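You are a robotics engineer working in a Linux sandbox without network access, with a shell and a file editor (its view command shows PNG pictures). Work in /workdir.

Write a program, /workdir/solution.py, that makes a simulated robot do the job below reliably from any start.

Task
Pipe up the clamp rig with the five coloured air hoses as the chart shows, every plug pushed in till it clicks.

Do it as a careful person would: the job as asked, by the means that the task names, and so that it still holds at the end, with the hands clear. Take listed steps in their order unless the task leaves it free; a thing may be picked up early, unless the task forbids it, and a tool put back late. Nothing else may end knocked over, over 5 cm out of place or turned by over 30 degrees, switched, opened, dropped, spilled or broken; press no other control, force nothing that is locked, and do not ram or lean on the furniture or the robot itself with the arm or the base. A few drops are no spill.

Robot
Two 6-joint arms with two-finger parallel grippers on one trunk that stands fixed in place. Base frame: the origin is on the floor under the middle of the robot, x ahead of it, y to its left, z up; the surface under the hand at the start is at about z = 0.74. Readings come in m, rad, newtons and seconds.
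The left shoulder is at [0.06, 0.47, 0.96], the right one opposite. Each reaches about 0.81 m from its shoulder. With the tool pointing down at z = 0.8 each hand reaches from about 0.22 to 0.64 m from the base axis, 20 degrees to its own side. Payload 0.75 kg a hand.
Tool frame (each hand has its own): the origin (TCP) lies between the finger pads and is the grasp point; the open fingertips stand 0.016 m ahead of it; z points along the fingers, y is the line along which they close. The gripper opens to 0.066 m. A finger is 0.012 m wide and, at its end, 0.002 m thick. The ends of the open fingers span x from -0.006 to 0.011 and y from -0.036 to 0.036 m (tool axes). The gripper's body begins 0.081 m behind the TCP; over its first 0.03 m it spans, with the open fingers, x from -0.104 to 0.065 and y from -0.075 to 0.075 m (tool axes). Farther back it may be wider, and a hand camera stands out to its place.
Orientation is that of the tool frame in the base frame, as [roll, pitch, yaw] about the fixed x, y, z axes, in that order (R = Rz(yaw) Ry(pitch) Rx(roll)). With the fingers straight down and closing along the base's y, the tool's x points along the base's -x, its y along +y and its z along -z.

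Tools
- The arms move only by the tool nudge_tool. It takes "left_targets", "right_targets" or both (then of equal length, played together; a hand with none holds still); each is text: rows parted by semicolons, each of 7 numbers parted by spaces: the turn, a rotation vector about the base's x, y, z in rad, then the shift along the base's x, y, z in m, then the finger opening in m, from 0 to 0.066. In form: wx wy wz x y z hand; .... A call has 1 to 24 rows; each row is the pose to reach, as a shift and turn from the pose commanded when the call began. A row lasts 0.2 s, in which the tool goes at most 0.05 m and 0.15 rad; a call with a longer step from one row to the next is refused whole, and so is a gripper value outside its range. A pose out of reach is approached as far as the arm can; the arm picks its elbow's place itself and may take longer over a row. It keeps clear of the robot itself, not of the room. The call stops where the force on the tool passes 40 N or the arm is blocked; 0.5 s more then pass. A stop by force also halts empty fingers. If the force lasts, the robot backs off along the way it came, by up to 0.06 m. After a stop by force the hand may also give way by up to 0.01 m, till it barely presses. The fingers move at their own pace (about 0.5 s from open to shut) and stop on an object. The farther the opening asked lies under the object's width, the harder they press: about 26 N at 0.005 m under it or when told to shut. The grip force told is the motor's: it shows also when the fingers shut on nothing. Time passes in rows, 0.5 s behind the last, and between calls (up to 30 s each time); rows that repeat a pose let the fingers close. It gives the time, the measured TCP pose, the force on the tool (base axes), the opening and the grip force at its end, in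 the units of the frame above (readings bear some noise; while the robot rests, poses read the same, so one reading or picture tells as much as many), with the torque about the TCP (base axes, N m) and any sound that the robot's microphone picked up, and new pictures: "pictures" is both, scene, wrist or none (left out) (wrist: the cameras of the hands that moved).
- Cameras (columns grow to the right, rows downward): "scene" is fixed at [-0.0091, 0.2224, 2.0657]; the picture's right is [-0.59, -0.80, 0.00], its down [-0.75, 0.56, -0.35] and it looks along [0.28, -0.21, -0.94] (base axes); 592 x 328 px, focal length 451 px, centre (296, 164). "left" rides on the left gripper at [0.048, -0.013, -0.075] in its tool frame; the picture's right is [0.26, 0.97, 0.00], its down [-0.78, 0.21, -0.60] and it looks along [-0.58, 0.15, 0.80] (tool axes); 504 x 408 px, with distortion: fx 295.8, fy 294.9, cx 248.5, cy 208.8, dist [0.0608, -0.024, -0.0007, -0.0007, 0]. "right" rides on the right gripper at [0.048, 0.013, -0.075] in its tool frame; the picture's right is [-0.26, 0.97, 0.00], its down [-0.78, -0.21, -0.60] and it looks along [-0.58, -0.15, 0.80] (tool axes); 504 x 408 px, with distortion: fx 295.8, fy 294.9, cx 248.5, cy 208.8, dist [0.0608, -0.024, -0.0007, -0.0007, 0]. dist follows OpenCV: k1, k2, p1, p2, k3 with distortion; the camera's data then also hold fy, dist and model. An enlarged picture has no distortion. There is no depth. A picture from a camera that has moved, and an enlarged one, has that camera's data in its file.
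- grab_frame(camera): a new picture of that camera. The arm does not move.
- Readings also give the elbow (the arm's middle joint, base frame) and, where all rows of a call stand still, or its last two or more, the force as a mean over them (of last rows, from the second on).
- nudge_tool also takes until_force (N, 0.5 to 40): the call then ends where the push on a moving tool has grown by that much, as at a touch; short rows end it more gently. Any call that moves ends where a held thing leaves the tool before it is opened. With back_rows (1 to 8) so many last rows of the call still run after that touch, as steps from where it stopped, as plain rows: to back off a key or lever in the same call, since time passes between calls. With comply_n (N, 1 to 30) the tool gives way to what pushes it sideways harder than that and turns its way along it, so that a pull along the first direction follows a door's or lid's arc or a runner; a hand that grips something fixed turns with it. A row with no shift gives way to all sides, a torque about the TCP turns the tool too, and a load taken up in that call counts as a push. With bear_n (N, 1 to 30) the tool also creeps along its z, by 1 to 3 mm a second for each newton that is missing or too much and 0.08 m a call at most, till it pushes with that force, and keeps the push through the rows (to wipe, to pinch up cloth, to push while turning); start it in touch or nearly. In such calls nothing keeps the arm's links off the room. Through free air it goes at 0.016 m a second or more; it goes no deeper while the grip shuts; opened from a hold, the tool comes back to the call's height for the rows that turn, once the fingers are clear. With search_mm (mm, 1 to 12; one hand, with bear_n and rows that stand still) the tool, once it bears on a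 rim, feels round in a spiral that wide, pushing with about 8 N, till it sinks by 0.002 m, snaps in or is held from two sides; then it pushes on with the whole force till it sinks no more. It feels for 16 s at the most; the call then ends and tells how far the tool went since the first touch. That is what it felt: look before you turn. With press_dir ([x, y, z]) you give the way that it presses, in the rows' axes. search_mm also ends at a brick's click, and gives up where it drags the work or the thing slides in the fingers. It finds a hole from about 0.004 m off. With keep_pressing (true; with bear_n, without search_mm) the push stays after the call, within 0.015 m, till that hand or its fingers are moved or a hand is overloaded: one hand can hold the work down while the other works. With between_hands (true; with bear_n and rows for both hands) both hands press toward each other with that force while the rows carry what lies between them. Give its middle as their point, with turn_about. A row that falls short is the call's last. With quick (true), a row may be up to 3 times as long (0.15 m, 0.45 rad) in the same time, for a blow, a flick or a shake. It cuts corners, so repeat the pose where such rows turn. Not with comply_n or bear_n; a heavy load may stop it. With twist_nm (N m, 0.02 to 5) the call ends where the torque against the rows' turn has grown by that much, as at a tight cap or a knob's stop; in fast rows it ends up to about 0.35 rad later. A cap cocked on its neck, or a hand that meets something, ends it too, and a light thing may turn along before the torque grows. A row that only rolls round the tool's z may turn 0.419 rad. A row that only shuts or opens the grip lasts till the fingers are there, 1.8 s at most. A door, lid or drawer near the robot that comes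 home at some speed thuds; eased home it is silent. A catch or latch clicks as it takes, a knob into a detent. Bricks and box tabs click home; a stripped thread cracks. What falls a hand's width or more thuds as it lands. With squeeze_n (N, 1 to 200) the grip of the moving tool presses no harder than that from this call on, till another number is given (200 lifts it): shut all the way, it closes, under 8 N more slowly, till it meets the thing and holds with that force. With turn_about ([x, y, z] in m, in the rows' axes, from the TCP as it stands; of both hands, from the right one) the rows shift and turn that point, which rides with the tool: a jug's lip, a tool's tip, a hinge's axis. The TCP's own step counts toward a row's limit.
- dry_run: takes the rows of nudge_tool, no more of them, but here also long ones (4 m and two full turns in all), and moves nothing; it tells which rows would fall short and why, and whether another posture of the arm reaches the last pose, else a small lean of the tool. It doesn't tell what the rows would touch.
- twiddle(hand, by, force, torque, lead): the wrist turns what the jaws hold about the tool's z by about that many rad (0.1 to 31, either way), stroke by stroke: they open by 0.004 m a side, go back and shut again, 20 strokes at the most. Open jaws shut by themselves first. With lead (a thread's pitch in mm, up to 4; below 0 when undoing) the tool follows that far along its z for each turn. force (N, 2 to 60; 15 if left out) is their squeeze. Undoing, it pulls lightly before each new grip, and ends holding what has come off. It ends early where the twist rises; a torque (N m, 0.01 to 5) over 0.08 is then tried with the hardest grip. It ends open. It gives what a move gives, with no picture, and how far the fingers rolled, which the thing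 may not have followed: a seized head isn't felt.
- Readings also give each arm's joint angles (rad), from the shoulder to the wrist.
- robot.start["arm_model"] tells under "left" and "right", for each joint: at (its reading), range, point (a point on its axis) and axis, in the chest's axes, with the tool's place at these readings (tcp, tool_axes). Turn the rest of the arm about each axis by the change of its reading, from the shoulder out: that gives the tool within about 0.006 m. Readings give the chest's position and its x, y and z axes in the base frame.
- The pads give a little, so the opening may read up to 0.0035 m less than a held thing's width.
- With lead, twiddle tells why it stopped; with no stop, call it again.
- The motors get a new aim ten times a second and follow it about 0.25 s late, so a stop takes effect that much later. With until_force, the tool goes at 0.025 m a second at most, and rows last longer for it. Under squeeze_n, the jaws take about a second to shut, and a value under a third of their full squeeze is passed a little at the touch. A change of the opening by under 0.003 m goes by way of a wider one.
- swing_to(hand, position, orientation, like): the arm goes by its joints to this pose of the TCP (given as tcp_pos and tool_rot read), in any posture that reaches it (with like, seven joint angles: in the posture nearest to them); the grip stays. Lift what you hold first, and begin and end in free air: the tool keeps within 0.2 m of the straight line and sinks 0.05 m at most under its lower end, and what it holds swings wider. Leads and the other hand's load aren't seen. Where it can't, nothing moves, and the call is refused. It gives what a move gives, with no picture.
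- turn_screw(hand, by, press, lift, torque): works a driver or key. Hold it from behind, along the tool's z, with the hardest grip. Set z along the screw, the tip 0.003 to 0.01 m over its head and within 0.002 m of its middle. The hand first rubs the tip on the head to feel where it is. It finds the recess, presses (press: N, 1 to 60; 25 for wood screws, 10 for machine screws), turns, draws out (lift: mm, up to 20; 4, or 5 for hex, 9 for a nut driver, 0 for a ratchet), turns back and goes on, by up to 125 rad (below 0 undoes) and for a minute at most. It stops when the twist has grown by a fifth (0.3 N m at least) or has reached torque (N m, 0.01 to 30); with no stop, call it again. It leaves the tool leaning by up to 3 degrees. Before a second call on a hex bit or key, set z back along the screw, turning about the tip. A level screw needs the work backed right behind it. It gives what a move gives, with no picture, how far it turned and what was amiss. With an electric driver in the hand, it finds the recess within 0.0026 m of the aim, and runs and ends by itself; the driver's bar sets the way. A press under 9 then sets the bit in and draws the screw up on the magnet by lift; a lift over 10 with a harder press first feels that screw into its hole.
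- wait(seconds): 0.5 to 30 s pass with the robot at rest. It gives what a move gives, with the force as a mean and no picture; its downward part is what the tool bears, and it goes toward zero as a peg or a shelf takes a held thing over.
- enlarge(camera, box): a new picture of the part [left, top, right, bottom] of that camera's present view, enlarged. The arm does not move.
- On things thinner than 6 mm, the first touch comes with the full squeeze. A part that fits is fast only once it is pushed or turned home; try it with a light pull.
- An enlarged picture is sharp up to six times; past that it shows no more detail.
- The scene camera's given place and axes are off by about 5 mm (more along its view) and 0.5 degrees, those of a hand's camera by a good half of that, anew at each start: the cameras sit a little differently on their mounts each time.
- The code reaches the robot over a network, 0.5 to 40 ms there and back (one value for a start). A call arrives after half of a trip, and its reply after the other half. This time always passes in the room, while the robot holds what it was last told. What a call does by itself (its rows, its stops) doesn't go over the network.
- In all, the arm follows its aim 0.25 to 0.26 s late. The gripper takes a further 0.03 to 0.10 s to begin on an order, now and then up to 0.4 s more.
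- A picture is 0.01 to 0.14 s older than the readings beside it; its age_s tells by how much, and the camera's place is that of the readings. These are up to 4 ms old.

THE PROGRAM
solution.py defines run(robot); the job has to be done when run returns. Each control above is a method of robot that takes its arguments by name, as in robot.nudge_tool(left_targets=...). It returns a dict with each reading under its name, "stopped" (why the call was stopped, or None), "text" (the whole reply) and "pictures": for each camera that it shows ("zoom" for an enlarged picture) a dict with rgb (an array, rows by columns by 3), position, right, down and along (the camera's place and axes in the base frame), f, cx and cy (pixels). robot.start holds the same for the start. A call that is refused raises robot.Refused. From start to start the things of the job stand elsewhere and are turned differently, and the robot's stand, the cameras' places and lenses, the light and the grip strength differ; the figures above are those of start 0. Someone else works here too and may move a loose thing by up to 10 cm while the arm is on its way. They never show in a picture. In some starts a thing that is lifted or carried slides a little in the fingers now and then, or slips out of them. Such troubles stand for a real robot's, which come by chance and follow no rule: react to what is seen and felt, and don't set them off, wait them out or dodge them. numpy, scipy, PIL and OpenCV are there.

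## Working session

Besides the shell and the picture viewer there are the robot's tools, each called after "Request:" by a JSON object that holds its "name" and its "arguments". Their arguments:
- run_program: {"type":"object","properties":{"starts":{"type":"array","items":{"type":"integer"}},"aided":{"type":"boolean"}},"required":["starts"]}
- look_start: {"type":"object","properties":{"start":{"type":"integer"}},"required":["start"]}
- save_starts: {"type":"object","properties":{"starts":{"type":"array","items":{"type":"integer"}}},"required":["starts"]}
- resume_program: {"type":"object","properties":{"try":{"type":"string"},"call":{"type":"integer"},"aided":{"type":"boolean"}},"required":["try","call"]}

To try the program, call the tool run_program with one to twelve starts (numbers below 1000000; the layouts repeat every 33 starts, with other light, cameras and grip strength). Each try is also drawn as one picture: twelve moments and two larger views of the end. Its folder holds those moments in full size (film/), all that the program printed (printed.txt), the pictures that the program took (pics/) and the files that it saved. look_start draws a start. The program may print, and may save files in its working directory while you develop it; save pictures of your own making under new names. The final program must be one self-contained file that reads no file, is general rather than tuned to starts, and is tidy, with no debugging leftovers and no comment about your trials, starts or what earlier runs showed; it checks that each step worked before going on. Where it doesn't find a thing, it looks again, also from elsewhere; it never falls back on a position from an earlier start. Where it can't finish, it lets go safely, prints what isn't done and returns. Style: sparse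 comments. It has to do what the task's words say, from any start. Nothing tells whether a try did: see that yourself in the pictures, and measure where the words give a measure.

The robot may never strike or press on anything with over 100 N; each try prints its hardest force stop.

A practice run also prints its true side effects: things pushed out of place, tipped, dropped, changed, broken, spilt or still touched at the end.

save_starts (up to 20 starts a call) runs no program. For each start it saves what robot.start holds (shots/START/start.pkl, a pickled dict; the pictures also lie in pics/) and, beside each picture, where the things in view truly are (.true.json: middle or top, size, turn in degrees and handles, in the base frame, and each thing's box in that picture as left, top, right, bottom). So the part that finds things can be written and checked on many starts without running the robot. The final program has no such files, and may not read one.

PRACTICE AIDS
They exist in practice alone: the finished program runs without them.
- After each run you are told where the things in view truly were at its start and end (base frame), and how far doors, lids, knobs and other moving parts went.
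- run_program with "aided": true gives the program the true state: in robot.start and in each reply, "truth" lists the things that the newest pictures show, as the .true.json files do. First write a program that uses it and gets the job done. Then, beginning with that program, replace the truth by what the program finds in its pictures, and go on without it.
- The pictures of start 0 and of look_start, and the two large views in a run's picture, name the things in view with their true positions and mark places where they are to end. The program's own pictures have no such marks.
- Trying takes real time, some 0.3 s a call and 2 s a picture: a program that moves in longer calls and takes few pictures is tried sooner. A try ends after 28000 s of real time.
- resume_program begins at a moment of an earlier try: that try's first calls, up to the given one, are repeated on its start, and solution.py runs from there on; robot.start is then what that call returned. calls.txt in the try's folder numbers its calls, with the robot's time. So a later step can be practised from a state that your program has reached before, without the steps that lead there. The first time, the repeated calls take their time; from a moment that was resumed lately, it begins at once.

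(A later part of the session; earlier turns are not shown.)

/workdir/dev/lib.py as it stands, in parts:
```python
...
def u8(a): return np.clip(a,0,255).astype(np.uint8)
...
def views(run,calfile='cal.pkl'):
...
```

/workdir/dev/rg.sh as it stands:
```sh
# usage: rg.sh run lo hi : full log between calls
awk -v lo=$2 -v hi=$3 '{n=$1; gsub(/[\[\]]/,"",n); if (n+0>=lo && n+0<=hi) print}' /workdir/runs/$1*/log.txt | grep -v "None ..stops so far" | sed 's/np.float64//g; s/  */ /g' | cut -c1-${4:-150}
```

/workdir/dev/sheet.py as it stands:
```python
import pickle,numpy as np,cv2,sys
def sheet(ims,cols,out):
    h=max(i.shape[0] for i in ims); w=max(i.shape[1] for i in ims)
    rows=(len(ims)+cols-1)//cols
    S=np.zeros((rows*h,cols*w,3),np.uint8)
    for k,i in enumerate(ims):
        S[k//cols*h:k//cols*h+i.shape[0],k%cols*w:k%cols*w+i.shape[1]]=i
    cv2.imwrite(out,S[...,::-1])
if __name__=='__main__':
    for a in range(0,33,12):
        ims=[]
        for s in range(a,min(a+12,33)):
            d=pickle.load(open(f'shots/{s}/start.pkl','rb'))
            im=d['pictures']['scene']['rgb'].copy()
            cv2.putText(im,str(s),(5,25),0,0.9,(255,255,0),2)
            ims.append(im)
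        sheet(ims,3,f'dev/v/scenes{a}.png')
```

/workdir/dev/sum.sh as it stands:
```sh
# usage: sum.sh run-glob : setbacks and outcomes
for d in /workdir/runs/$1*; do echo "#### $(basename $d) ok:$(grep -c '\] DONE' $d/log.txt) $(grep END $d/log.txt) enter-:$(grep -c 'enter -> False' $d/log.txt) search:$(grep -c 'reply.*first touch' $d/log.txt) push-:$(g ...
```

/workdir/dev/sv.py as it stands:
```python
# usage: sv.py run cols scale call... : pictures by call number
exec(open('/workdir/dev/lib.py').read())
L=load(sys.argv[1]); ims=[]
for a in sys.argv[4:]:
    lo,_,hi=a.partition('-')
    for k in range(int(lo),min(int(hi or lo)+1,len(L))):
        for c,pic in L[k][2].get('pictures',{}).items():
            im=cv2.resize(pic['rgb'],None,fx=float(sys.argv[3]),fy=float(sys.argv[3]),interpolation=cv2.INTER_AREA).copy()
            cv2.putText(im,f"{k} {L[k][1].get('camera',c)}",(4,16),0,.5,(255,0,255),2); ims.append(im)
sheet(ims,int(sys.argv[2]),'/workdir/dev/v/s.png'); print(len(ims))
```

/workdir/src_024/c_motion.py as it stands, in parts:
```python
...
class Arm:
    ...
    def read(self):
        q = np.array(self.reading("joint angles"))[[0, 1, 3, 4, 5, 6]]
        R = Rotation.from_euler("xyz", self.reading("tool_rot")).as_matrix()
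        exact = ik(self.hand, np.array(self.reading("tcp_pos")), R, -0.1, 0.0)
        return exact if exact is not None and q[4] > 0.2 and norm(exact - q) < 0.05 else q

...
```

View /workdir/dev/v/s.png

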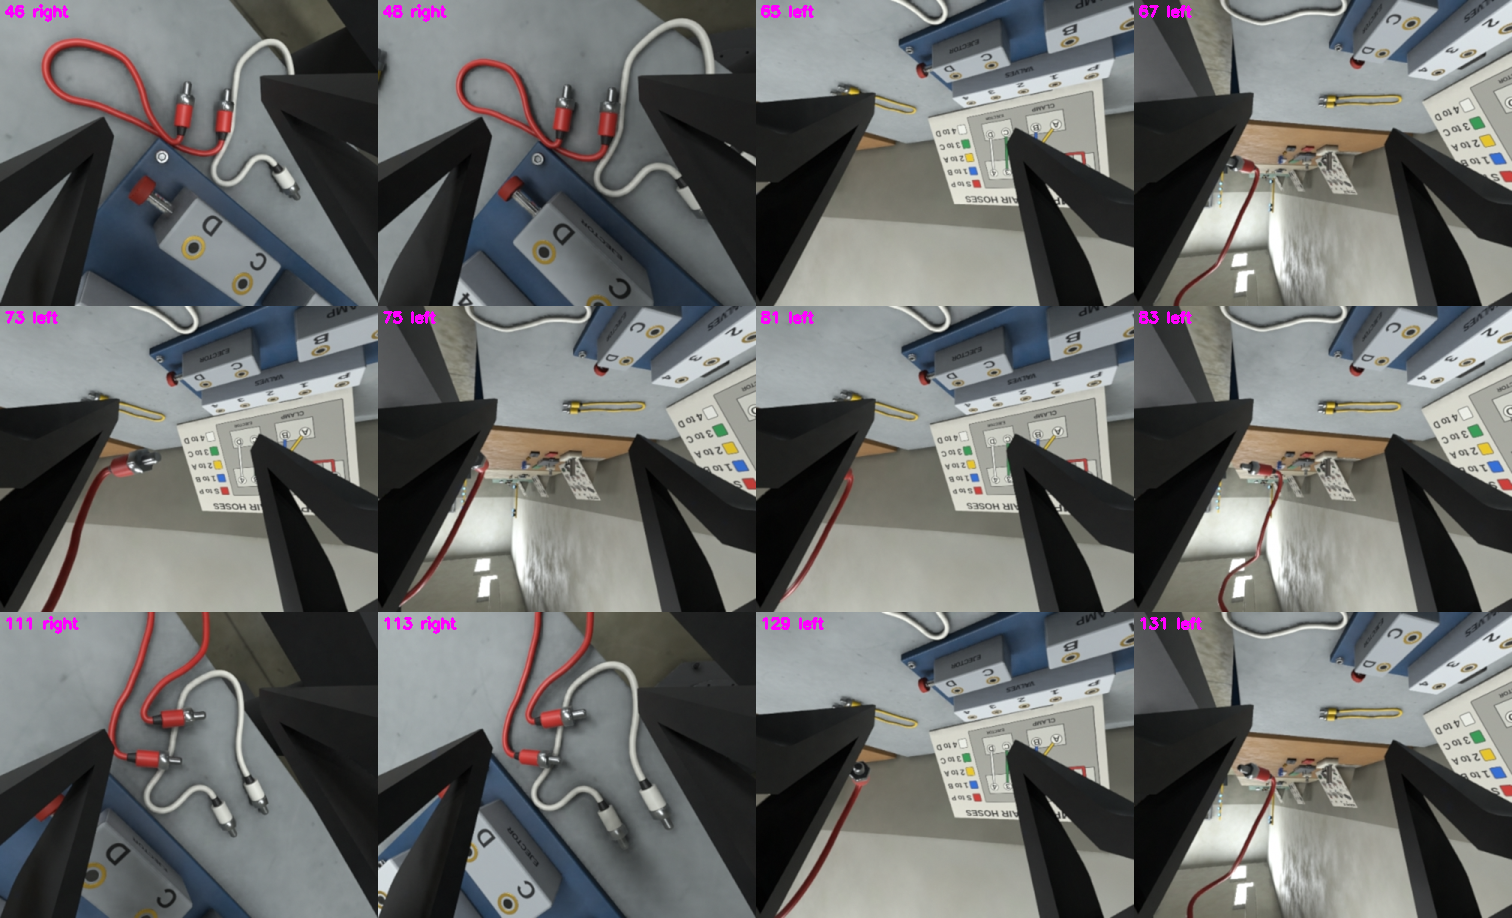

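```bash
cd /workdir && sh dev/rg.sh 026_start6 385 680 135 | grep -v "tip run\|     tip\|close_in\|find white 1" | head -90
```

```text
[385] held left tip [28.7 -0.1 30.9] slant 55.4 y 0.2 s=0.63 w=13.3 | [ 234.5 151.1 1130.9] tilt 63 az -180 s=0.63 err [2.5 1.1 0.9] tt
[389] find green 2 | [339.3 112.4 902.3] tilt 16 az -155 s=0.58 err [ 1.3 1.4 -0.7] ttilt 15
[389] take right side [-0.63 -0.75 0.22] 50.0
[391] refind [339.3 112.4 902.2] tilt 15 az -156 s=0.61 err [ 1.3 1.4 -0.8] ttilt 15 moved [-0.1 -0. -0.1]
[393] refind [338.1 111.3 903. ] tilt 13 az -158 s=0.67 err [ 0.1 0.3 -0. ] ttilt 15 moved [-1.1 -1.1 0.8]
[397] took tip [25.3 0. 26.9] slant 48.6 y 0.0 s=0.00 w=14.2 F 28.9
[399] held right tip [25.3 -0.3 25.5] slant 48.6 y -0.8 s=0.64 w=14.1 | [243.5 -5.1 972.2] tilt 13 az -157 s=0.64 err [0.5 0.9 1.2] tti
[399] == ('insert', ['green', ['3', 'C']]) t 630.8 cpu 130
[399] share [('right', '3', (-115.5)), ('left', 'C', (162.7))]
[402] held right tip [25.8 -0.3 25.1] slant 49.4 y -0.9 s=0.60 w=14.1 | [ 470.4 -132.4 834.9] tilt 1 az -117 s=0.60 err [ 0.4 -0.4 0.9]
[404] socket [-0.6 -1. 0.4]
[407] tip [-0.6 -0.5 0.4] F [0.1, 0.4, 2.4] 0.0
[408] tip [-0.6 -0.6 -1.3] F [-3.2, -3.8, 6.0] 0.0
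[409] tip [-0.7 -0.3 -2.7] F [-3.1, -2.1, 5.9] 0.0
[410] tip [-0.6 -0.2 -2.7] F [-1.8, -1.2, 6.0] 0.0
[411] tip [-0.7 -0.3 -3.7] F [-2.0, -0.1, 6.9] 2.0
[412] tip [-0.6 -0.3 -4.9] F [0.6, 1.6, 5.8] 2.0
[413] tip [-0.6 -0.2 -5.5] F [0.0, 0.6, 6.5] 2.0
[413] enter -> True 3 [-0.6 -0.2 -5.5] [0.0, 0.6, 6.5] 9
[414] tip [-0.9 -0.4 -6.4] F [-0.9, -0.2, 8.4] 4.0
[415] tip [-0.9 -0.4 -6.4] F [-0.9, 0.5, 9.2] 4.0
[416] tip [-0.7 -0.3 -7.2] F [2.7, 2.2, 11.6] 7.0
[417] tip [-1.4 -1.3 -8.5] F [1.2, 2.5, 13.1] 10.0
[418] reply nudge_tool None ['heard: snap']
[418] tip [ -1.5 -2.2 -11.7] F [0.5, 0.3, 14.8] 10.0
[419] tip [ -0.7 -1.3 -12.5] F [-4.3, -4.9, 16.3] 6
[419] push -> True 3 [ -0.7 -1.3 -12.5] [-4.3, -4.9, 16.3] 6
[423] == ('insert', ['green', ['C']]) t 665.2 cpu 133
[423] share [('left', 'C', (162.7))]
[426] held left tip [29.3 -0.2 29.9] slant 57.8 y 0.2 s=0.63 w=13.3 | [ 363.3 -105.7 833.8] tilt 2 az 162 s=0.63 err [ 1.3 1.3 -0.2] tt
[428] socket [-1.3 -0. 0.4]
[431] tip [-0.5 -0.1 1.6] F [-2.2, 6.2, 3.2] 0.0
[432] tip [-0.6 0.4 -0.9] F [-2.1, 11.3, 4.9] 0.0
[433] tip [-0.1 -0.5 -1.3] F [-2.2, 7.5, 2.9] 0.0
[434] tip [ 0.2 -0.1 -3.7] F [-1.4, 12.0, 6.1] 2.0
[435] tip [-0. 0.2 -5.8] F [-1.6, 10.7, 7.1] 2.0
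[435] enter -> True C [-0. 0.2 -5.8] [-1.6, 10.7, 7.1] 7
[436] tip [-0.2 0.1 -7.1] F [0.4, 4.9, 9.7] 4.0
[437] tip [-0.2 0.1 -7.4] F [-2.0, 9.2, 10.9] 4.0
[438] tip [ -2.6 1. -10.8] F [2.3, 6.8, 13.7] 7.0
[439] reply nudge_tool None ['heard: snap']
[439] tip [ -3. 0.4 -12.5] F [2.0, 2.4, 15.7] 7.0
[440] tip [ -2.6 0.5 -13. ] F [0.4, 4.0, 13.4] 6
[440] push -> True C [ -2.6 0.5 -13. ] [0.4, 4.0, 13.4] 5
[445] DONE green 693.8 [[0.468, -0.133, 0.8], [0.36, -0.107, 0.801]]
[445] == ('fetch', ['white', ['4', 'D']]) t 693.8 cpu 135
[449] find white 2 | [267.7 -12.5 748.1] tilt 90 az 114 s=0.61 err [2.7 0.5 1.1] ttilt 90 | [230.6 -31.5 747.8] tilt 90 az 114 s=0.58 e
[449] take right side [-0. 0.01 1. ] 63.0
[452] refind [230.3 -32. 748. ] tilt 88 az 117 s=0.59 err [2.3 0. 1. ] ttilt 90 moved [ 0.4 -0.1 0.3]
[454] refind [230. -31.8 747.9] tilt 88 az 118 s=0.59 err [2. 0.2 0.9] ttilt 90 moved [-0.3 0.1 -0.1]
[458] took tip [29.7 -0. 24.3] slant 62.4 y -0.0 s=0.00 w=13.5 F 29.3
[459] PRINT white hose: the plug in the right hand is not held
[459] == ('recover', 'the plug in the right hand is not held') t 736.8 cpu 156
[459] put_down right 0.0
[460] reply nudge_tool stopped in row 1 (right hand): the held thing left the tool; the commanded pose is now the measured one ['stoppe
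[462] PRINT white hose: a move was stopped: stopped in row 1 (right hand): the held thing left the tool; the commanded pose is now the 
[462] == ('recover', 'a move was stopped: stopped in row 1 (right hand): the held thing left the tool; the commanded pose is now the me
[462] put_down right 0.0
[466] == ('fetch', ['white', ['4', 'D']]) t 747.2 cpu 156
[490] find white 2 | [267.6 -12.5 747.6] tilt 89 az 113 s=0.64 err [2.6 0.5 0.6] ttilt 90 | [224. -33.6 747.3] tilt 90 az 119 s=0.61 er
[490] take right side [-0.16 -0.07 0.98] 63.0
[493] refind [267.6 -12.9 748.2] tilt 88 az 116 s=0.65 err [2.6 0.1 1.2] ttilt 90 moved [ 0.6 -0.2 0.4]
[495] refind [267.3 -12.7 748.1] tilt 88 az 117 s=0.71 err [2.3 0.3 1.1] ttilt 90 moved [-0.3 0.2 -0. ]
[500] took tip [28.7 -0. 25.1] slant 62.7 y -0.0 s=0.00 w=13.5 F 28.2
[502] held right tip [27.7 0.4 25.2] slant 61.9 y 0.6 s=0.82 w=13.5 | [265.2 -16.9 772. ] tilt 86 az 115 s=0.82 err [ 1.2 -0.9 0. ] tti
[503] == ('hand_over', ['white', ['4', 'D']]) t 835.6 cpu 195
[506] held right tip [27.7 0.5 25.3] slant 61.6 y 0.7 s=0.80 w=13.5 | [ 242.4 -193.5 1129.7] tilt 70 az -155 s=0.80 err [2.4 1.5 0.7] t
[510] find white 2 | [ 350.7 -209.1 891.5] tilt 7 az -92 s=0.39 err [1.7 0.9 0.5] ttilt 7 | [448.1 -51.9 821.5] tilt 49 az -63 s=0.18 e
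[510] take left side [-0.77 0.64 -0.06] 56.0
[512] refind [ 352.8 -209.9 890.5] tilt 5 az -120 s=0.50 err [ 3.8 0.1 -0.5] ttilt 7 moved [ 1.9 -0.4 -0.5]
[514] refind [ 350. -207.6 890.9] tilt 7 az -91 s=0.50 err [ 1. 2.4 -0.1] ttilt 7 moved [-2.8 2.3 0.4]
[519] took tip [28.2 0. 24.1] slant 53.3 y 0.0 s=0.00 w=13.4 F 28.9
[521] held left tip [28.7 -1.5 -8.9] slant 93.3 y -0.2 s=0.39 w=13.4 | [ 225.8 -103.5 968.2] tilt 36 az 148 s=0.39 err [-9.2 10.5 13.2]
[521] == ('insert', ['white', ['4', 'D']]) t 873.8 cpu 206
[521] share [('right', '4', (-119.7)), ('left', 'D', (143.2))]
[525] held right tip [25.8 -0.3 28. ] slant 60.1 y -0.0 s=0.63 w=13.5 | [ 475.7 -176.1 836.9] tilt 2 az 34 s=0.63 err [1.7 1.9 0.9] tti
[527] held right tip [27.9 0.3 24.8] slant 63.8 y 0.5 s=0.67 w=13.5 | [ 464.7 -182. 832.8] tilt 4 az -130 s=0.67 err [ 0.7 -0. -0.2] tt
[529] held right tip [27.9 0.4 24.8] slant 63.7 y 0.7 s=0.67 w=13.5 | [ 469.5 -180.1 835.2] tilt 0 az -143 s=0.67 err [ 0.5 -0.1 0.2] t
[531] socket [-0.7 -1. 0.3]
[536] tip [0.5 0.4 1.4] F [-4.5, -1.5, 4.8] 0.0
[537] tip [ 0.4 0.4 -0.2] F [-4.8, -1.6, 4.8] 0.0
[538] tip [ 0.6 0.6 -0.8] F [-5.6, -2.9, 4.8] 0.0
[539] tip [ 0.7 0.8 -1. ] F [-6.7, -6.1, 9.1] 2.0
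[540] tip [-0.4 0.9 -3.9] F [-2.3, 1.5, 7.5] 4.0
[541] tip [-0.5 0.9 -6.2] F [-4.7, -2.5, 10.2] 4.0
[541] enter -> True 4 [-0.5 0.9 -6.2] [-4.7, -2.5, 10.2] 10
[542] tip [-0. 1. -7.] F [-5.7, -4.1, 13.5] 4.0
[543] tip [-0.4 0.8 -7.8] F [-2.5, -2.5, 14.7] 7.0
[544] reply nudge_tool None ['heard: snap']
[544] tip [ -0.9 -0.2 -11.4] F [2.7, 1.9, 13.7] 10.0
```

```bash
cd /workdir && sh dev/rg.sh 026_start12 430 745 135 | grep -v "tip run\|     tip\|close_in\|find white 1" | head -90
```

```text
[434] DONE green 668.9 [[0.518, -0.133, 0.8], [0.41, -0.108, 0.8]]
[434] == ('fetch', ['white', ['4', 'D']]) t 668.9 cpu 134
[438] find white 2 | [311.8 -86.7 748.4] tilt 91 az 84 s=0.66 err [-3.2 -0.7 1.4] ttilt 90 | [270.3 -82.3 748.6] tilt 90 az 83 s=0.62 e
[438] take right side [ 0.17 -0.02 0.98] 50.0
[441] refind [270.5 -82.1 748.6] tilt 90 az 84 s=0.59 err [-2.5 -1.1 1.6] ttilt 90 moved [ 0.4 0.3 -0. ]
[443] refind [271.3 -82.6 750.5] tilt 89 az 84 s=0.66 err [-1.7 -1.6 3.5] ttilt 90 moved [ 0.7 -0.5 1.9]
[447] took tip [25.8 0. 31.4] slant 48.5 y 0.0 s=0.00 w=13.5 F 30.9
[449] held right tip [25.1 0.6 31.6] slant 49.1 y 0.5 s=0.84 w=13.5 | [269.3 -84.6 776.5] tilt 88 az 84 s=0.84 err [-2.7 -1.6 1.5] ttil
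[450] == ('hand_over', ['white', ['4', 'D']]) t 716.1 cpu 155
[453] held right tip [25.4 0.7 31.5] slant 49.8 y 0.8 s=0.73 w=13.5 | [ 233.6 -149.1 1124.5] tilt 58 az 179 s=0.73 err [-0.4 -2.1 2.5] 
[457] find white 2 | [ 339.4 -105.6 906.3] tilt 16 az 156 s=0.58 err [-1.6 -2.6 1.3] ttilt 14 | [ 235.5 -211.6 823.6] tilt 34 az 133 s=
[457] take left side [-0.49 0.85 0.21] 50.0
[459] refind [ 338.8 -103.4 905.9] tilt 14 az 156 s=0.51 err [-2.2 -0.4 0.9] ttilt 14 moved [-0.9 2.2 -0.3]
[461] refind [ 336.8 -101.5 907.2] tilt 14 az 155 s=0.58 err [-4.2 1.5 2.2] ttilt 14 moved [-2. 1.9 1.3]
[465] took tip [26.6 0. 25. ] slant 50.3 y 0.0 s=0.00 w=13.1 F 31.4
[467] held left tip [27.2 -0.6 26.9] slant 48.3 y -0.5 s=0.53 w=13.1 | [260. 28.3 976.4] tilt 13 az 167 s=0.53 err [-2. 0.3 1.4] ttilt 
[467] == ('insert', ['white', ['4', 'D']]) t 754.2 cpu 167
[467] share [('right', '4', (-122.7)), ('left', 'D', (143.2))]
[471] held right tip [25.8 0.6 31.2] slant 51.0 y 0.6 s=0.72 w=13.5 | [ 513. -182.5 835.1] tilt 1 az -126 s=0.72 err [-4. -1.5 -0.9] tt
[473] socket [-0.3 -0.5 -0.6]
[477] tip [-1.2 -0.3 1.7] F [2.2, 1.2, 3.3] 0.0
[478] tip [-1.9 -0.5 -1.2] F [-0.2, -0.2, 2.9] 0.0
[484] tip [-1.6 0.3 0.4] F [-1.7, -1.7, 2.4] 0.0
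[485] tip [-1.1 -0. -1.4] F [0.2, -1.7, 4.9] 0.0
[486] tip [-1.2 -0.2 -2.9] F [-3.3, -3.0, 5.2] 0.0
[487] tip [-1.3 -0.1 -3.6] F [-5.1, -3.2, 6.9] 0.0
[488] tip [-1.2 0. -4.4] F [-1.6, 0.0, 7.0] 2.0
[489] tip [-1.2 -0. -5.4] F [-0.4, -1.4, 6.4] 2.0
[489] enter -> True 4 [-1.2 -0. -5.4] [-0.4, -1.4, 6.4] 16
[490] tip [-1.2 -0.1 -6.5] F [-0.1, 0.8, 9.3] 4.0
[491] tip [-1.3 -0.1 -6.8] F [-0.4, -0.6, 9.9] 4.0
[492] tip [-1.2 -0.5 -7.6] F [0.3, 1.4, 12.0] 7.0
[493] tip [ -2.3 -2. -10. ] F [0.3, 1.8, 14.2] 10.0
[494] reply nudge_tool None ['heard: snap']
[494] tip [ -2.2 -2. -11.5] F [2.1, 1.7, 15.2] 10.0
[495] tip [ -1.8 -1.8 -12.2] F [-4.7, -1.9, 13.4] 6
[495] push -> True 4 [ -1.8 -1.8 -12.2] [-4.7, -1.9, 13.4] 6
[499] == ('pass_on', []) t 804.8 cpu 170
[499] put_down left 13.1
[499] standing 6 [ 322.1 -130.4 746. ]
[506] == ('fetch', ['white', ['D']]) t 821.7 cpu 173
[510] find white 2 | [ 353.3 -154.5 759.3] tilt 23 az 164 s=0.45 err [-1.7 -0.5 0.3] ttilt 28 | [405.4 -29.5 781.6] tilt 62 az -36 s=0.
[510] take right side [-0.88 -0.08 0.47] 50.0
[512] refind [ 351.9 -154.9 759.4] tilt 29 az 173 s=0.50 err [-3.1 -0.9 0.4] ttilt 28 moved [ 0.3 0.4 -0. ]
[514] refind [ 351. -154.9 759.4] tilt 31 az 174 s=0.63 err [-4. -0.9 0.4] ttilt 28 moved [-1. 0. 0.]
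[519] took tip [27.9 0. 26.1] slant 52.0 y -0.0 s=0.00 w=13.3 F 30.7
[521] held right tip [27.5 0.5 26.6] slant 49.4 y 0.3 s=0.80 w=13.3 | [ 350. -153.6 789.2] tilt 29 az 171 s=0.80 err [-4. -0.6 1.2] tti
[522] == ('insert', ['white', ['D']]) t 849.0 cpu 185
[522] share [('right', 'D', (-163.5))]
[525] held right tip [27.1 0.5 26.9] slant 49.0 y 0.3 s=0.67 w=13.3 | [ 406.7 -161.5 838.1] tilt 1 az 36 s=0.67 err [-3.3 -0.5 0.1] tti
[527] socket [-0.2 0.3 0.2]
[533] tip [-1.4 -1.2 1. ] F [0.5, -0.3, 2.8] 0.0
[537] tip [-0.3 0. 0.4] F [1.6, 1.6, 3.0] 0.0
[538] tip [-0.5 0.7 -1. ] F [3.1, 0.9, 3.2] 0.0
[539] tip [-0.3 0.4 -1.5] F [1.9, 0.3, 4.5] 0.0
[540] tip [-0.6 0.2 -2.4] F [2.4, 0.7, 4.7] 2.0
[541] tip [-0.6 0.3 -2.7] F [2.7, 1.2, 7.3] 2.0
[542] tip [-0.7 -0. -5.1] F [4.8, 1.5, 5.8] 4.0
[542] enter -> True D [-0.7 -0. -5.1] [4.8, 1.5, 5.8] 15
[543] tip [-0.8 0.2 -6.1] F [2.4, 0.0, 8.5] 4.0
[544] tip [-0.6 0.1 -6.9] F [0.4, -1.1, 11.3] 4.0
[545] tip [-0.8 0.1 -7.3] F [2.3, 0.6, 11.6] 7.0
[546] tip [-2.2 -0.2 -9.4] F [5.4, 2.9, 11.6] 10.0
[547] reply nudge_tool None ['heard: snap']
[547] tip [ -2.4 -0.3 -11.2] F [6.7, 3.3, 11.9] 10.0
[548] tip [ -2.3 -0.1 -12.3] F [-1.1, -0.7, 14.6] 6
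[548] push -> True D [ -2.3 -0.1 -12.3] [-1.1, -0.7, 14.6] 6
[553] DONE white 891.8 [[0.517, -0.181, 0.8], [0.41, -0.162, 0.8]]
[560] PRINT white hose: it has come out of port 4
[564] DONE red 909.4 [[0.518, 0.011, 0.8], [0.518, 0.094, 0.81]]
[565] DONE blue 909.4 [[0.41, -0.017, 0.8], [0.518, -0.037, 0.8]]
[566] DONE yellow 909.4 [[0.41, 0.037, 0.8], [0.518, -0.085, 0.8]]
[567] DONE green 909.4 [[0.518, -0.133, 0.8], [0.41, -0.108, 0.8]]
[567] == ('fetch', ['white', ['4']]) t 909.4 cpu 188
[583] find white 2 | [ 551.1 -117.1 731.2] tilt 85 az 53 s=0.25 err [ 34.1 63.9 -68.8] ttilt 2 | [ 531.1 -151. 775.4] tilt 16 az -170 s
[588] find white 2 | [ 408.2 -162.3 801.2] tilt 7 az 44 s=0.52 err [-1.8 -0.3 1.2] ttilt 1 | [ 538.4 -165.6 784. ] tilt 5 az 117 s=0.27
[593] find white 2 | [482.6 -61.3 787.1] tilt 79 az -112 s=0.24 err [ 72.6 100.7 -12.9] ttilt 1 | [387.4 -28.8 772.4] tilt 21 az -97 s=
[598] find white 2 | [ 506.1 -183.4 796.4] tilt 70 az 176 s=0.34 err [-10.9 -2.4 -3.6] ttilt 2 | [666.6 -11.2 772.2] tilt 142 az 46 s=0
[603] find white 2 | [400.9 -30.7 780.2] tilt 55 az -48 s=0.26 err [ -9.1 131.3 -19.8] ttilt 1 | [386.7 25.5 771.5] tilt 22 az -83 s=0.
[604] PRINT white hose: no loose white plug was found
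[604] == ('recover', 'no loose white plug was found') t 1009.7 cpu 231
[604] == ('fetch', ['white', ['4']]) t 1009.7 cpu 231
[628] find white 2 | [ 680.6 -186.6 776.5] tilt 68 az -147 s=0.30 err [163.6 -5.6 -23.5] ttilt 3 | [ 506.7 -181.5 794.4] tilt 77 az -17
[633] find white 2 | [397.9 49.1 776.3] tilt 54 az 58 s=0.17 err [-12.1 211.1 -23.7] ttilt 1
[638] find white 2 | [674.1 -16.2 767.7] tilt 139 az 42 s=0.25 err [157.1 164.8 -32.3] ttilt 3 | [ 483.9 -113.4 781.8] tilt 75 az 120 s
[643] find white 2 | [ 763.4 -123. 843.1] tilt 63 az -49 s=0.35 err [246.4 58. 43.1] ttilt 3 | [ 757.8 -114. 853.4] tilt 54 az 72 s=0.2
[648] find white 2 | [ 485. -115.5 782.7] tilt 73 az 113 s=0.27 err [-32. 65.5 -17.3] ttilt 3 | [ 490.2 -198.5 772.9] tilt 41 az -96 s=
[649] PRINT white hose: no loose white plug was found
[649] == ('recover', 'no loose white plug was found') t 1130.6 cpu 283
[649] == ('fetch', ['white', ['4']]) t 1130.6 cpu 283
```

```bash
cd /workdir && sh dev/rg.sh 026_start6 545 760 135 | grep -v " tip \[.*F\|tip run\|close_in\|find white 1" | head -60; grep -n "def is_open" -A32 src/b_calib.py; python3 dev/sv.py 026_start12 3 0.9 553-561
```

```text
[545] push -> True 4 [ -0.9 -0.1 -12. ] [-10.1, -5.7, 18.9] 4
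[550] == ('pass_on', []) t 917.7 cpu 211
[550] put_down left 13.4
[550] standing 0 []
[557] == ('fetch', ['white', ['D']]) t 933.1 cpu 213
[561] find white 2 | [ 416.3 -124.2 775.6] tilt 42 az -34 s=0.42 err [ 3.3 2.8 -0.4] ttilt 42 | [ 475.5 -179.4 815.5] tilt 143 az -2 s=
[561] take right side [ 0.01 -0.85 0.53] 63.0
[564] refind [ 414.6 -126.2 777.3] tilt 38 az -33 s=0.52 err [1.6 0.8 1.3] ttilt 42 moved [-1.2 -0.3 1.2]
[566] refind [ 415. -123.6 775.4] tilt 36 az -30 s=0.69 err [ 2. 3.4 -0.6] ttilt 42 moved [ 0.4 2.6 -1.9]
[571] PRINT white hose: the plug in the right hand is not held
[571] == ('recover', 'the plug in the right hand is not held') t 964.8 cpu 225
[571] put_down right 0.0
[576] == ('fetch', ['white', ['D']]) t 974.9 cpu 225
[600] find white 2 | [ 412.2 -122.8 775.1] tilt 40 az -37 s=0.42 err [2.2 1.2 1.1] ttilt 41 | [ 439.9 -115.5 779.2] tilt 57 az 117 s=0.
[600] take right side [ 0.17 -0.8 0.58] 63.0
[603] refind [ 411.8 -123.6 775.7] tilt 36 az -34 s=0.56 err [1.8 0.4 1.7] ttilt 41 moved [-0.4 0.4 0. ]
[605] refind [ 412.2 -124.1 774.8] tilt 41 az -39 s=0.66 err [ 2.2 -0.1 0.8] ttilt 41 moved [ 0.4 -0.4 -0.9]
[609] PRINT white hose: the plug in the right hand is not held
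[609] == ('recover', 'the plug in the right hand is not held') t 1055.7 cpu 261
[609] put_down right 0.0
[613] == ('fetch', ['white', ['D']]) t 1064.6 cpu 261
[637] find white 2 | [ 601. -242.1 782.2] tilt 73 az 74 s=0.40 err [133. -62.1 -17.8] ttilt 3 | [ 656.2 -203. 733.8] tilt 28 az -79 s=0
[637] PRINT white hose: no white plug can be gripped
[637] == ('recover', 'no white plug can be gripped') t 1124.8 cpu 293
[638] == ('fetch', ['white', ['D']]) t 1134.9 cpu 294
[662] find white 2 | [ 596.8 -246.8 787. ] tilt 45 az 58 s=0.31 err [128.8 -66.8 -13. ] ttilt 3 | [ 751.4 -135. 784.5] tilt 64 az 91 s=
[667] find white 2 | [ 600.2 -240.8 786.8] tilt 83 az 78 s=0.39 err [132.2 -60.8 -13.2] ttilt 3 | [ 654.5 -203.5 754.8] tilt 68 az -20 
[667] PRINT white hose: no white plug can be gripped
[667] == ('recover', 'no white plug can be gripped') t 1212.3 cpu 331
[668] == ('fetch', ['white', ['D']]) t 1221.6 cpu 331
[692] find white 2 | [445.7 -22.5 812.8] tilt 151 az 97 s=0.18 err [ 40.7 110.5 44.8] ttilt 48
[697] find white 2 | [ 463.5 -183.5 810.5] tilt 9 az 17 s=0.27 err [-4.5 -3.5 10.5] ttilt 3 | [ 598.6 -260. 817.4] tilt 72 az -134 s=0.
[702] find white 2 | [ 598.6 -241.2 786.8] tilt 79 az 76 s=0.36 err [130.6 -61.2 -13.2] ttilt 3 | [ 698.1 -230.3 817.2] tilt 90 az -83 
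[702] PRINT white hose: no white plug can be gripped
[702] == ('recover', 'no white plug can be gripped') t 1316.0 cpu 376
[703] == ('fetch', ['white', ['D']]) t 1326.7 cpu 376
[727] find white 2 | [ 617.1 -228.4 767.6] tilt 89 az 83 s=0.24 err [149.1 -48.4 -32.4] ttilt 3 | [ 478.8 -172.2 785.6] tilt 51 az -141
[732] find white 2 | [ 472.1 -179.8 801.3] tilt 8 az -1 s=0.44 err [4.1 0.2 1.3] ttilt 3 | [ 453.3 -198. 781.7] tilt 57 az -56 s=0.24 e
[737] find white 2 | [880.2 -76. 764.2] tilt 68 az -12 s=0.27 err [412.2 104. -35.8] ttilt 3 | [ 862.9 -119. 782.2] tilt 152 az 112 s=0
[742] find white 2 | [ 406.4 -130.4 765.9] tilt 41 az -37 s=0.39 err [ 1.4 2.6 -2.1] ttilt 48 | [ 598.2 -242.8 786.2] tilt 71 az 66 s=0
[742] take right side [ 0.53 -0.45 0.72] 50.0
[745] refind [ 408.2 -125.3 762.5] tilt 56 az -48 s=0.37 err [ 1.2 1.7 -0.5] ttilt 64 moved [ 1.2 7. -4.7]
[747] PRINT white hose: the white plug is no longer where it was
[747] == ('recover', 'the white plug is no longer where it was') t 1453.7 cpu 434
[752] == ('fetch', ['white', ['D']]) t 1467.9 cpu 435
230:def is_open(view, centre):
231-    """Whether the picture shows this socket with its dark mouth free."""
232-    pixel = find_socket(view, centre, 0.008)
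233-    if pixel is None:
234-        return False
235-    circle = np.array([heading(a) for a in np.arange(12) * np.pi / 6])
236-    mouth, ring = (np.median(view.sample(view.on_level([pixel], centre[2]) + r * circle).mean(1)) for r in (0.002, 0.0075))
237-    return mouth < 0.55 * ring
238-
239-
240-def peak_offset(three):
241-    a, b, c = three
242-    return float(np.clip(0.5 * (a - c) / min(a - 2 * b + c, -1e-9), -0.5, 0.5))
243-
244-
245-def note_sockets(view, reach=0.005):
246-    """Adds the sockets that show in this picture to the calibration; returns how many."""
247-    found = [(s, find_socket(view, view.cal.to_world(s), reach)) for s in SOCKETS]
248-    found = [(s, pixel) for s, pixel in found if pixel is not None]
249-    if found:
250-        view.cal.marks.append((view, np.array([s for s, _ in found]), np.array([p for _, p in found]), 0.7, False))
251-    return len(found)
252-
253-
254-# Outline of a fingertip as its camera sees it: tool x, y beyond the pad, tool z.
255-FINGERTIP = np.array([[13.6, 11.3, -10], [7.9, 0.25, 16], [-2.1, 0.1, 16], [-11.3, 2.6, -10]]) / 1000
256-
257-
258-def note_fingertips(views):
259-    """Adds the fingertips, seen in several pictures with the same opening, to the calibration."""
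260-    view = views[0]
261-    grey = np.log(np.percentile([v.rgb.mean(2) for v in views], 70, axis=0).astype(np.float32) + 10)
262-    grey = cv2.GaussianBlur(grey, (0, 0), 1.2)
4
```

View /workdir/dev/v/s.png

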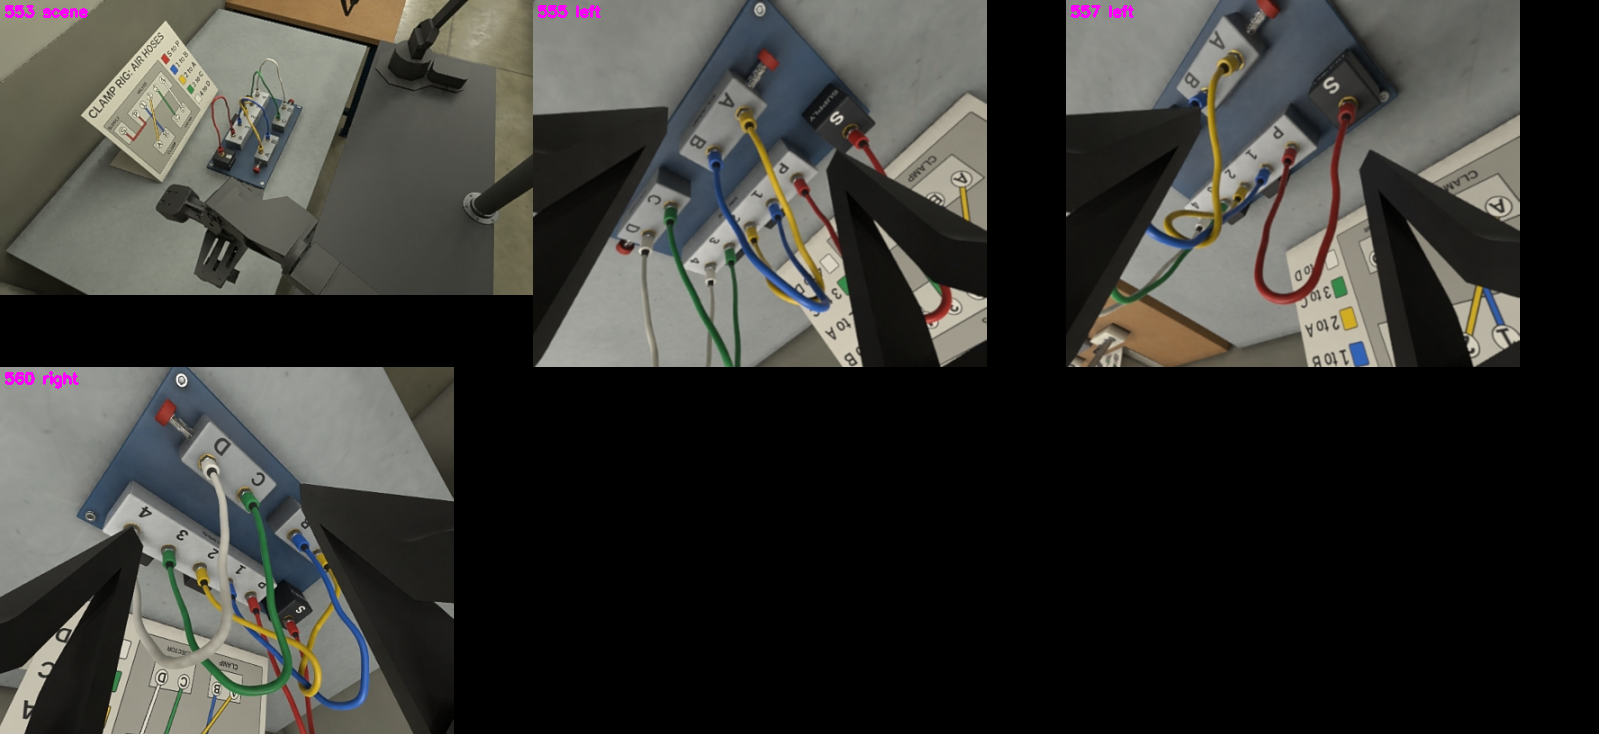

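```bash
cd /workdir && for d in runs/026*; do echo "## $d"; grep "share.*'D'\|pass_on\|standing\|DONE white" $d/log.txt | sed 's/np.float64//g' | cut -c1-130 | head -8; done; cat dev/t50.py; sed -n 170,229p src/b_calib.py
```

```text
## runs/026_start1
[456]  share [('right', '4', (-117.8)), ('left', 'D', (166.3))]
[482]  share [('left', 'D', (166.3))]
[508] DONE white 797.4 [[0.41, -0.112, 0.801], [0.517, -0.131, 0.8]]
## runs/026_start10
[613]  share [('right', '4', (-127.7)), ('left', 'D', (143.2))]
[640] == ('pass_on', []) t 1169.8 cpu 282
[640]   standing 5 [ 332.1 -123.6  746. ]
[662]  share [('right', 'D', (-118.9))]
[691] DONE white 1253.7 [[0.41, -0.162, 0.8], [0.518, -0.181, 0.8]]
## runs/026_start12
[467]  share [('right', '4', (-122.7)), ('left', 'D', (143.2))]
[499] == ('pass_on', []) t 804.8 cpu 170
[499]   standing 6 [ 322.1 -130.4  746. ]
[522]  share [('right', 'D', (-163.5))]
[553] DONE white 891.8 [[0.517, -0.181, 0.8], [0.41, -0.162, 0.8]]
[736]   standing 42 [287.1 -42.8 746. ]
[789]   standing 0 []
[854] DONE white 1568.3 [[0.518, -0.181, 0.8], [0.41, -0.161, 0.802]]
## runs/026_start2
[507]  share [('right', '4', (-117.7)), ('left', 'D', (143.2))]
[532] == ('pass_on', []) t 916.5 cpu 238
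[532]   standing 6 [ 320.5 -131.9  746. ]
[555]  share [('right', 'D', (-103.4))]
[586] DONE white 1002.8 [[0.409, -0.162, 0.8], [0.518, -0.181, 0.8]]
## runs/026_start4
[413]  share [('right', '4', (-122.9)), ('left', 'D', (143.2))]
[436] == ('pass_on', []) t 730.7 cpu 164
[436]   standing 6 [ 319.5 -133.8  746. ]
[459]  share [('right', 'D', (-158.6))]
[491] DONE white 818.5 [[0.41, -0.162, 0.8], [0.518, -0.181, 0.8]]
## runs/026_start6
[521]  share [('right', '4', (-119.7)), ('left', 'D', (143.2))]
[550] == ('pass_on', []) t 917.7 cpu 211
[550]   standing 0 []
## runs/026_start7
[418]  share [('right', '4', (-124.5)), ('left', 'D', (143.2))]
[445] == ('pass_on', []) t 729.1 cpu 169
[445]   standing 5 [ 244.9 -120.2  746. ]
[504]  share [('right', 'D', (-159.0))]
[527] DONE white 921.0 [[0.36, -0.162, 0.8], [0.468, -0.181, 0.8]]
## runs/026_start9
[548]  share [('right', '4', (-124.9)), ('left', 'D', (143.2))]
[634] == ('pass_on', []) t 952.1 cpu 197
[634]   standing 5 [ 247.9 -121.8  746. ]
[659]  share [('right', 'D', (-154.5))]
[683] DONE white 1034.8 [[0.36, -0.162, 0.8], [0.467, -0.181, 0.801]]
exec(open('/workdir/dev/lib.py').read())
for run in ('024_start27','024_start8','024_start11','023_start20','023_start3'):
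    d=glob.glob('runs/'+run)[0]; n=min(int(re.search(r'state(\d+)',f)[1]) for f in glob.glob(d+'/state*.pkl')) if (re:=__import__('re')) else 0
    job=offline(run,n); room=job.room; room.seated={}; out=[]
    for h,p,c in (('right','P','r'),('left','S','r'),('right','1','b'),('left','B','b'),('right','2','y'),('left','A','y'),('right','3','g'),('left','C','g'),('right','4','w'),('left','D',0),('right','D','w')):
        arm=job.arms[h]; Ls=room.leans(arm,nominal_hold(),job.cal.port(p))
        def gap(l): return room.gap(body(arm,arm.solve(*upright_pose(nominal_hold(),job.cal.port(p)-0.014*UP,l)),RELEASE))
        out.append(f"{h[0]}{p}:{len(Ls)}"+(f"/{dg(Ls[0][1]):.0f}/{gap(Ls[0][1])*1e3:.0f}/{max(gap(l) for _,l in Ls)*1e3:.0f}/{Ls[0][0]:.1f}" if Ls else ''))
        if c: room.seated[p]=c
    print(run,mm(job.cal.rig[:2]).round(),*out)
    room.seated={p:c for p,c in room.seated.items() if p not in 'D4'}; room.hose='w'; L,R=job.arms['left'],job.arms['right']; L.held=R.held=nominal_hold()
    plan=job.share(['4','D']); print('   ',[(a.hand,p,dg(l)) for a,p,l in plan],'wait',mm(L.held.placed(*L.pose_at(job.waiting_place(*plan[1],plan[0]))).at(TIP)-job.cal.port('4')).round())
    room.seated['4']='w'; t=time.time(); S=room.standing_places(L,[R]); print('    stand',len(S),[mm(L.held.placed(*L.pose_at(q)).at(TIP)-job.cal.port('4')).round()[:2].tolist() for q in S[:3]],round(time.time()-t,1))


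def find_socket(view, centre, reach=0.005, overhang=0.0):
    """Pixel of the socket expected near this point, by template in the block's top plane; or None."""
    step = 0.0004
    n, m = 30, int(reach / step) + 1
    ticks = np.arange(-n - m, n + m + 1) * step
    away = unit((centre - view.eye) * [1, 1, 0] + [1e-6, 0, 0])
    grid = centre + ticks[:, None, None] * away + ticks[None, :, None] * np.cross(UP, away)
    if not view.inside(view.project(grid[m:-m:n, m:-m:n]), -3 - overhang * view.f[0] / view.depth(centre)).all():
        return None
    patch = view.sample(grid)
    r = np.hypot(*np.meshgrid(ticks[m:-m], ticks[m:-m]))
    blur = 0.9 * view.depth(centre) / view.f[0] / step
    slant = max(0.2, -unit(centre - view.eye)[2])
    scores = []
    for image, shape in ((yellowness(patch), (r > RING[0] - 0.0003) & (r < RING[1])), (-patch.mean(2), r < 0.0041)):
        template = cv2.GaussianBlur(shape.astype(np.float32), (0, 0), sigmaX=blur, sigmaY=blur / slant)
        crop = slice(None) if len(scores) == 0 else slice(n - 14, -(n - 14))
        scores.append(cv2.matchTemplate(np.ascontiguousarray(image[crop, crop]), template[crop, crop], cv2.TM_CCOEFF_NORMED))
    score = scores[0] + 0.4 * np.maximum(scores[1], 0)
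    i, j = np.unravel_index(score.argmax(), score.shape)
    if scores[0][i, j] < 0.68 or min(i, j) == 0 or max(i, j) == 2 * m:
        return None
    di, dj = peak_offset(score[i - 1:i + 2, j]), peak_offset(score[i, j - 1:j + 2])
    return view.project(centre + step * ((i + di - m) * away + (j + dj - m) * np.cross(UP, away)))


def gauge_socket(view, guess):
    """A near socket's place from the two edges of its brass ring, whose size tells the distance; or None."""
    pixel = find_socket(view, guess, 0.008, 0.008)
    if pixel is None:
        return None
    ray = view.rays([pixel])[0]
    centre = view.eye + ray * ((guess - view.eye) @ ray)
    ways = np.array([heading(a) for a in np.linspace(0, 2 * np.pi, 48, endpoint=False)])
    brass = yellowness(cv2.GaussianBlur(view.rgb, (0, 0), 1.0))
    offsets = np.arange(-14, 15) * 0.0001
    for _ in range(3):
        rims, pixels, normals = [], [], []
        for radius, sign in zip(RING, (1, -1)):
            rim = radius * ways + RING_HEIGHT * (sign * ways @ ray < 0)[:, None] * UP
            profile = view.sample(centre + rim + offsets[:, None, None] * ways, brass)
            slope = sign * (profile[4:] - profile[:-4])
            for j, i in enumerate(slope.argmax(0)):
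                if 0 < i < len(slope) - 1 and slope[i, j] > 0.3 * np.median(slope.max(0)):
                    edge = centre + rim[j] + (offsets[i + 2] + 0.0001 * peak_offset(slope[i - 1:i + 2, j])) * ways[j]
                    at, on = view.project(np.array([edge, edge + 0.0001 * np.cross(UP, ways[j])]))
                    rims.append(rim[j])
                    pixels.append(at)
                    normals.append(unit(on - at)[::-1] * [1, -1] * (0.3 + 0.7 * norm(np.cross(ways[j], unit(ray * [1, 1, 0])))))
        if len(rims) < 40:
            return None
        scale = 0.2 + 0.00004 * view.f[0] / view.depth(centre)
        fit = least_squares(lambda c: ((view.project(c + np.array(rims)) - pixels) * normals).sum(1) / scale, centre,
                            loss="cauchy", x_scale=0.001)
        centre = fit.x
    return centre if np.median(np.abs(fit.fun)) < 1.5 and norm(centre - guess) < 0.012 else None
```

```bash
cd /workdir && cat > dev/t60.py <<'E'
exec(open('/workdir/dev/lib.py').read())
ims=[]
L,cal,V=views('026_start6')
for k in (514,521,561,566,605): 
    im=u8(V[k].rgb).copy(); cv2.putText(im,str(k),(4,16),0,.5,(255,0,255),2); ims.append(cv2.resize(im,(403,326)))
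L,cal,V=views('026_start7')
for k in [k for k in V if 445<k<466][:5]:
    im=u8(V[k].rgb).copy(); cv2.putText(im,'7:'+str(k),(4,16),0,.5,(255,0,255),2); ims.append(cv2.resize(im,(403,326)))
sheet(ims,4,'/workdir/dev/v/s.png')
E
python3 dev/t60.py; sh dev/rg.sh 026_start7 445 503 135 | grep -v " tip \[.*F\|tip run\|close_in" | head -40
```

```text
[445] == ('pass_on', []) t 729.1 cpu 169
[445] put_down left 13.4
[445] standing 5 [ 244.9 -120.2 746. ]
[451] reply nudge_tool None ['heard: thud']
[454] == ('fetch', ['white', ['D']]) t 753.3 cpu 173
[454] find white 1 | [460.7 -57.4 797.4] tilt 30 az -151 s=0.35 err [ -6.3 123.6 -2.6] ttilt 3 | [434.8 -71.7 838.6] tilt 37 az -85 s=0
[458] find white 2 | [ 465.9 -181. 799.8] tilt 3 az -63 s=0.41 err [-1.1 0. -0.2] ttilt 3 | [ 461. -181. 791.7] tilt 77 az 177 s=0.27 e
[463] find white 2 | [ 465.5 -180.6 801.5] tilt 3 az -42 s=0.39 err [-1.5 0.4 1.5] ttilt 3 | [ 456.1 -110.6 723. ] tilt 30 az 155 s=0.1
[464] PRINT white hose: no loose white plug was found
[464] == ('recover', 'no loose white plug was found') t 785.3 cpu 189
[464] == ('fetch', ['white', ['D']]) t 785.3 cpu 189
[484] find white 1 | [474.9 647.1 752.4] tilt 102 az 157 s=0.16 err [167.9 742.1 -8.6] ttilt 10 | [457.4 599.5 845.3] tilt 104 az 70 s=
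[484] find white 1 | [472.6 66.6 744.9] tilt 128 az -14 s=0.24 err [165.6 161.6 -16.1] ttilt 10 | [172.4 152.7 757.6] tilt 59 az 151 s=
[484] find white 1 | [ 299. -103.8 729.7] tilt 76 az 107 s=0.40 err [ -8. -8.8 -31.3] ttilt 10 | [ 497.4 -235.9 749.6] tilt 10 az 65 s=
[484] find white 1 | [ 715.7 -211.4 722.3] tilt 38 az -25 s=0.50 err [248.7 -30.4 -77.7] ttilt 3 | [589.6 -66.2 835.6] tilt 61 az 123 s
[484] find white 1 | [ 497.2 -569.5 753.1] tilt 53 az 100 s=0.16 err [ 30.2 -388.5 -46.9] ttilt 3
[484] find white 1 | [ 498. -174. 730.1] tilt 8 az -167 s=0.50 err [ 31. 7. -69.9] ttilt 3 | [ 524.6 -163.9 722.9] tilt 10 az 145 s=0.4
[484] find white 1 | [307.1 -95.4 747. ] tilt 16 az 143 s=0.46 err [ 0.1 -0.4 -14. ] ttilt 10 | [ 331.5 -112. 728.2] tilt 57 az -38 s=0
[484] find white 1 | [844. -50.3 850. ] tilt 110 az -69 s=0.38 err [377. 130.7 50. ] ttilt 3 | [ 460.3 -177. 856.9] tilt 107 az 17 s=0.
[484] find white 1 | [749.7 -4.1 776.6] tilt 62 az 92 s=0.44 err [282.7 176.9 -23.4] ttilt 3 | [734.8 -23.4 793.2] tilt 65 az -15 s=0.4
[488] find white 2 | [732.8 -44. 805.7] tilt 91 az 122 s=0.19 err [265.8 137. 5.7] ttilt 3 | [715.2 -61. 712. ] tilt 53 az -129 s=0.16 
[493] find white 2 | [305.4 -94.4 760.4] tilt 10 az 139 s=0.44 err [-1.6 0.6 -0.6] ttilt 10 | [307.5 -82.2 749.2] tilt 15 az 136 s=0.21
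[493] take right side [-0.86 0.48 0.19] 50.0
[495] find white 1 | [302. -90.6 763.5] tilt 17 az 138 s=0.49 err [-5. 4.4 2.5] ttilt 10 | [311.6 -97.2 756.6] tilt 21 az 138 s=0.43 er
[495] refind [303.5 -91.3 762.6] tilt 17 az 134 s=0.49 err [-3.5 3.7 1.6] ttilt 10 moved [-1.9 3.1 2.2]
[497] refind [302.8 -91.1 762.5] tilt 20 az 140 s=0.51 err [-4.2 3.9 1.5] ttilt 10 moved [-0.7 0.2 -0.1]
[503] held right tip [24.9 0.5 32.1] slant 45.9 y 0.4 s=0.62 w=13.4 | [304.4 -92.6 789.9] tilt 13 az 130 s=0.62 err [-1.6 1.4 0.9] ttil
```

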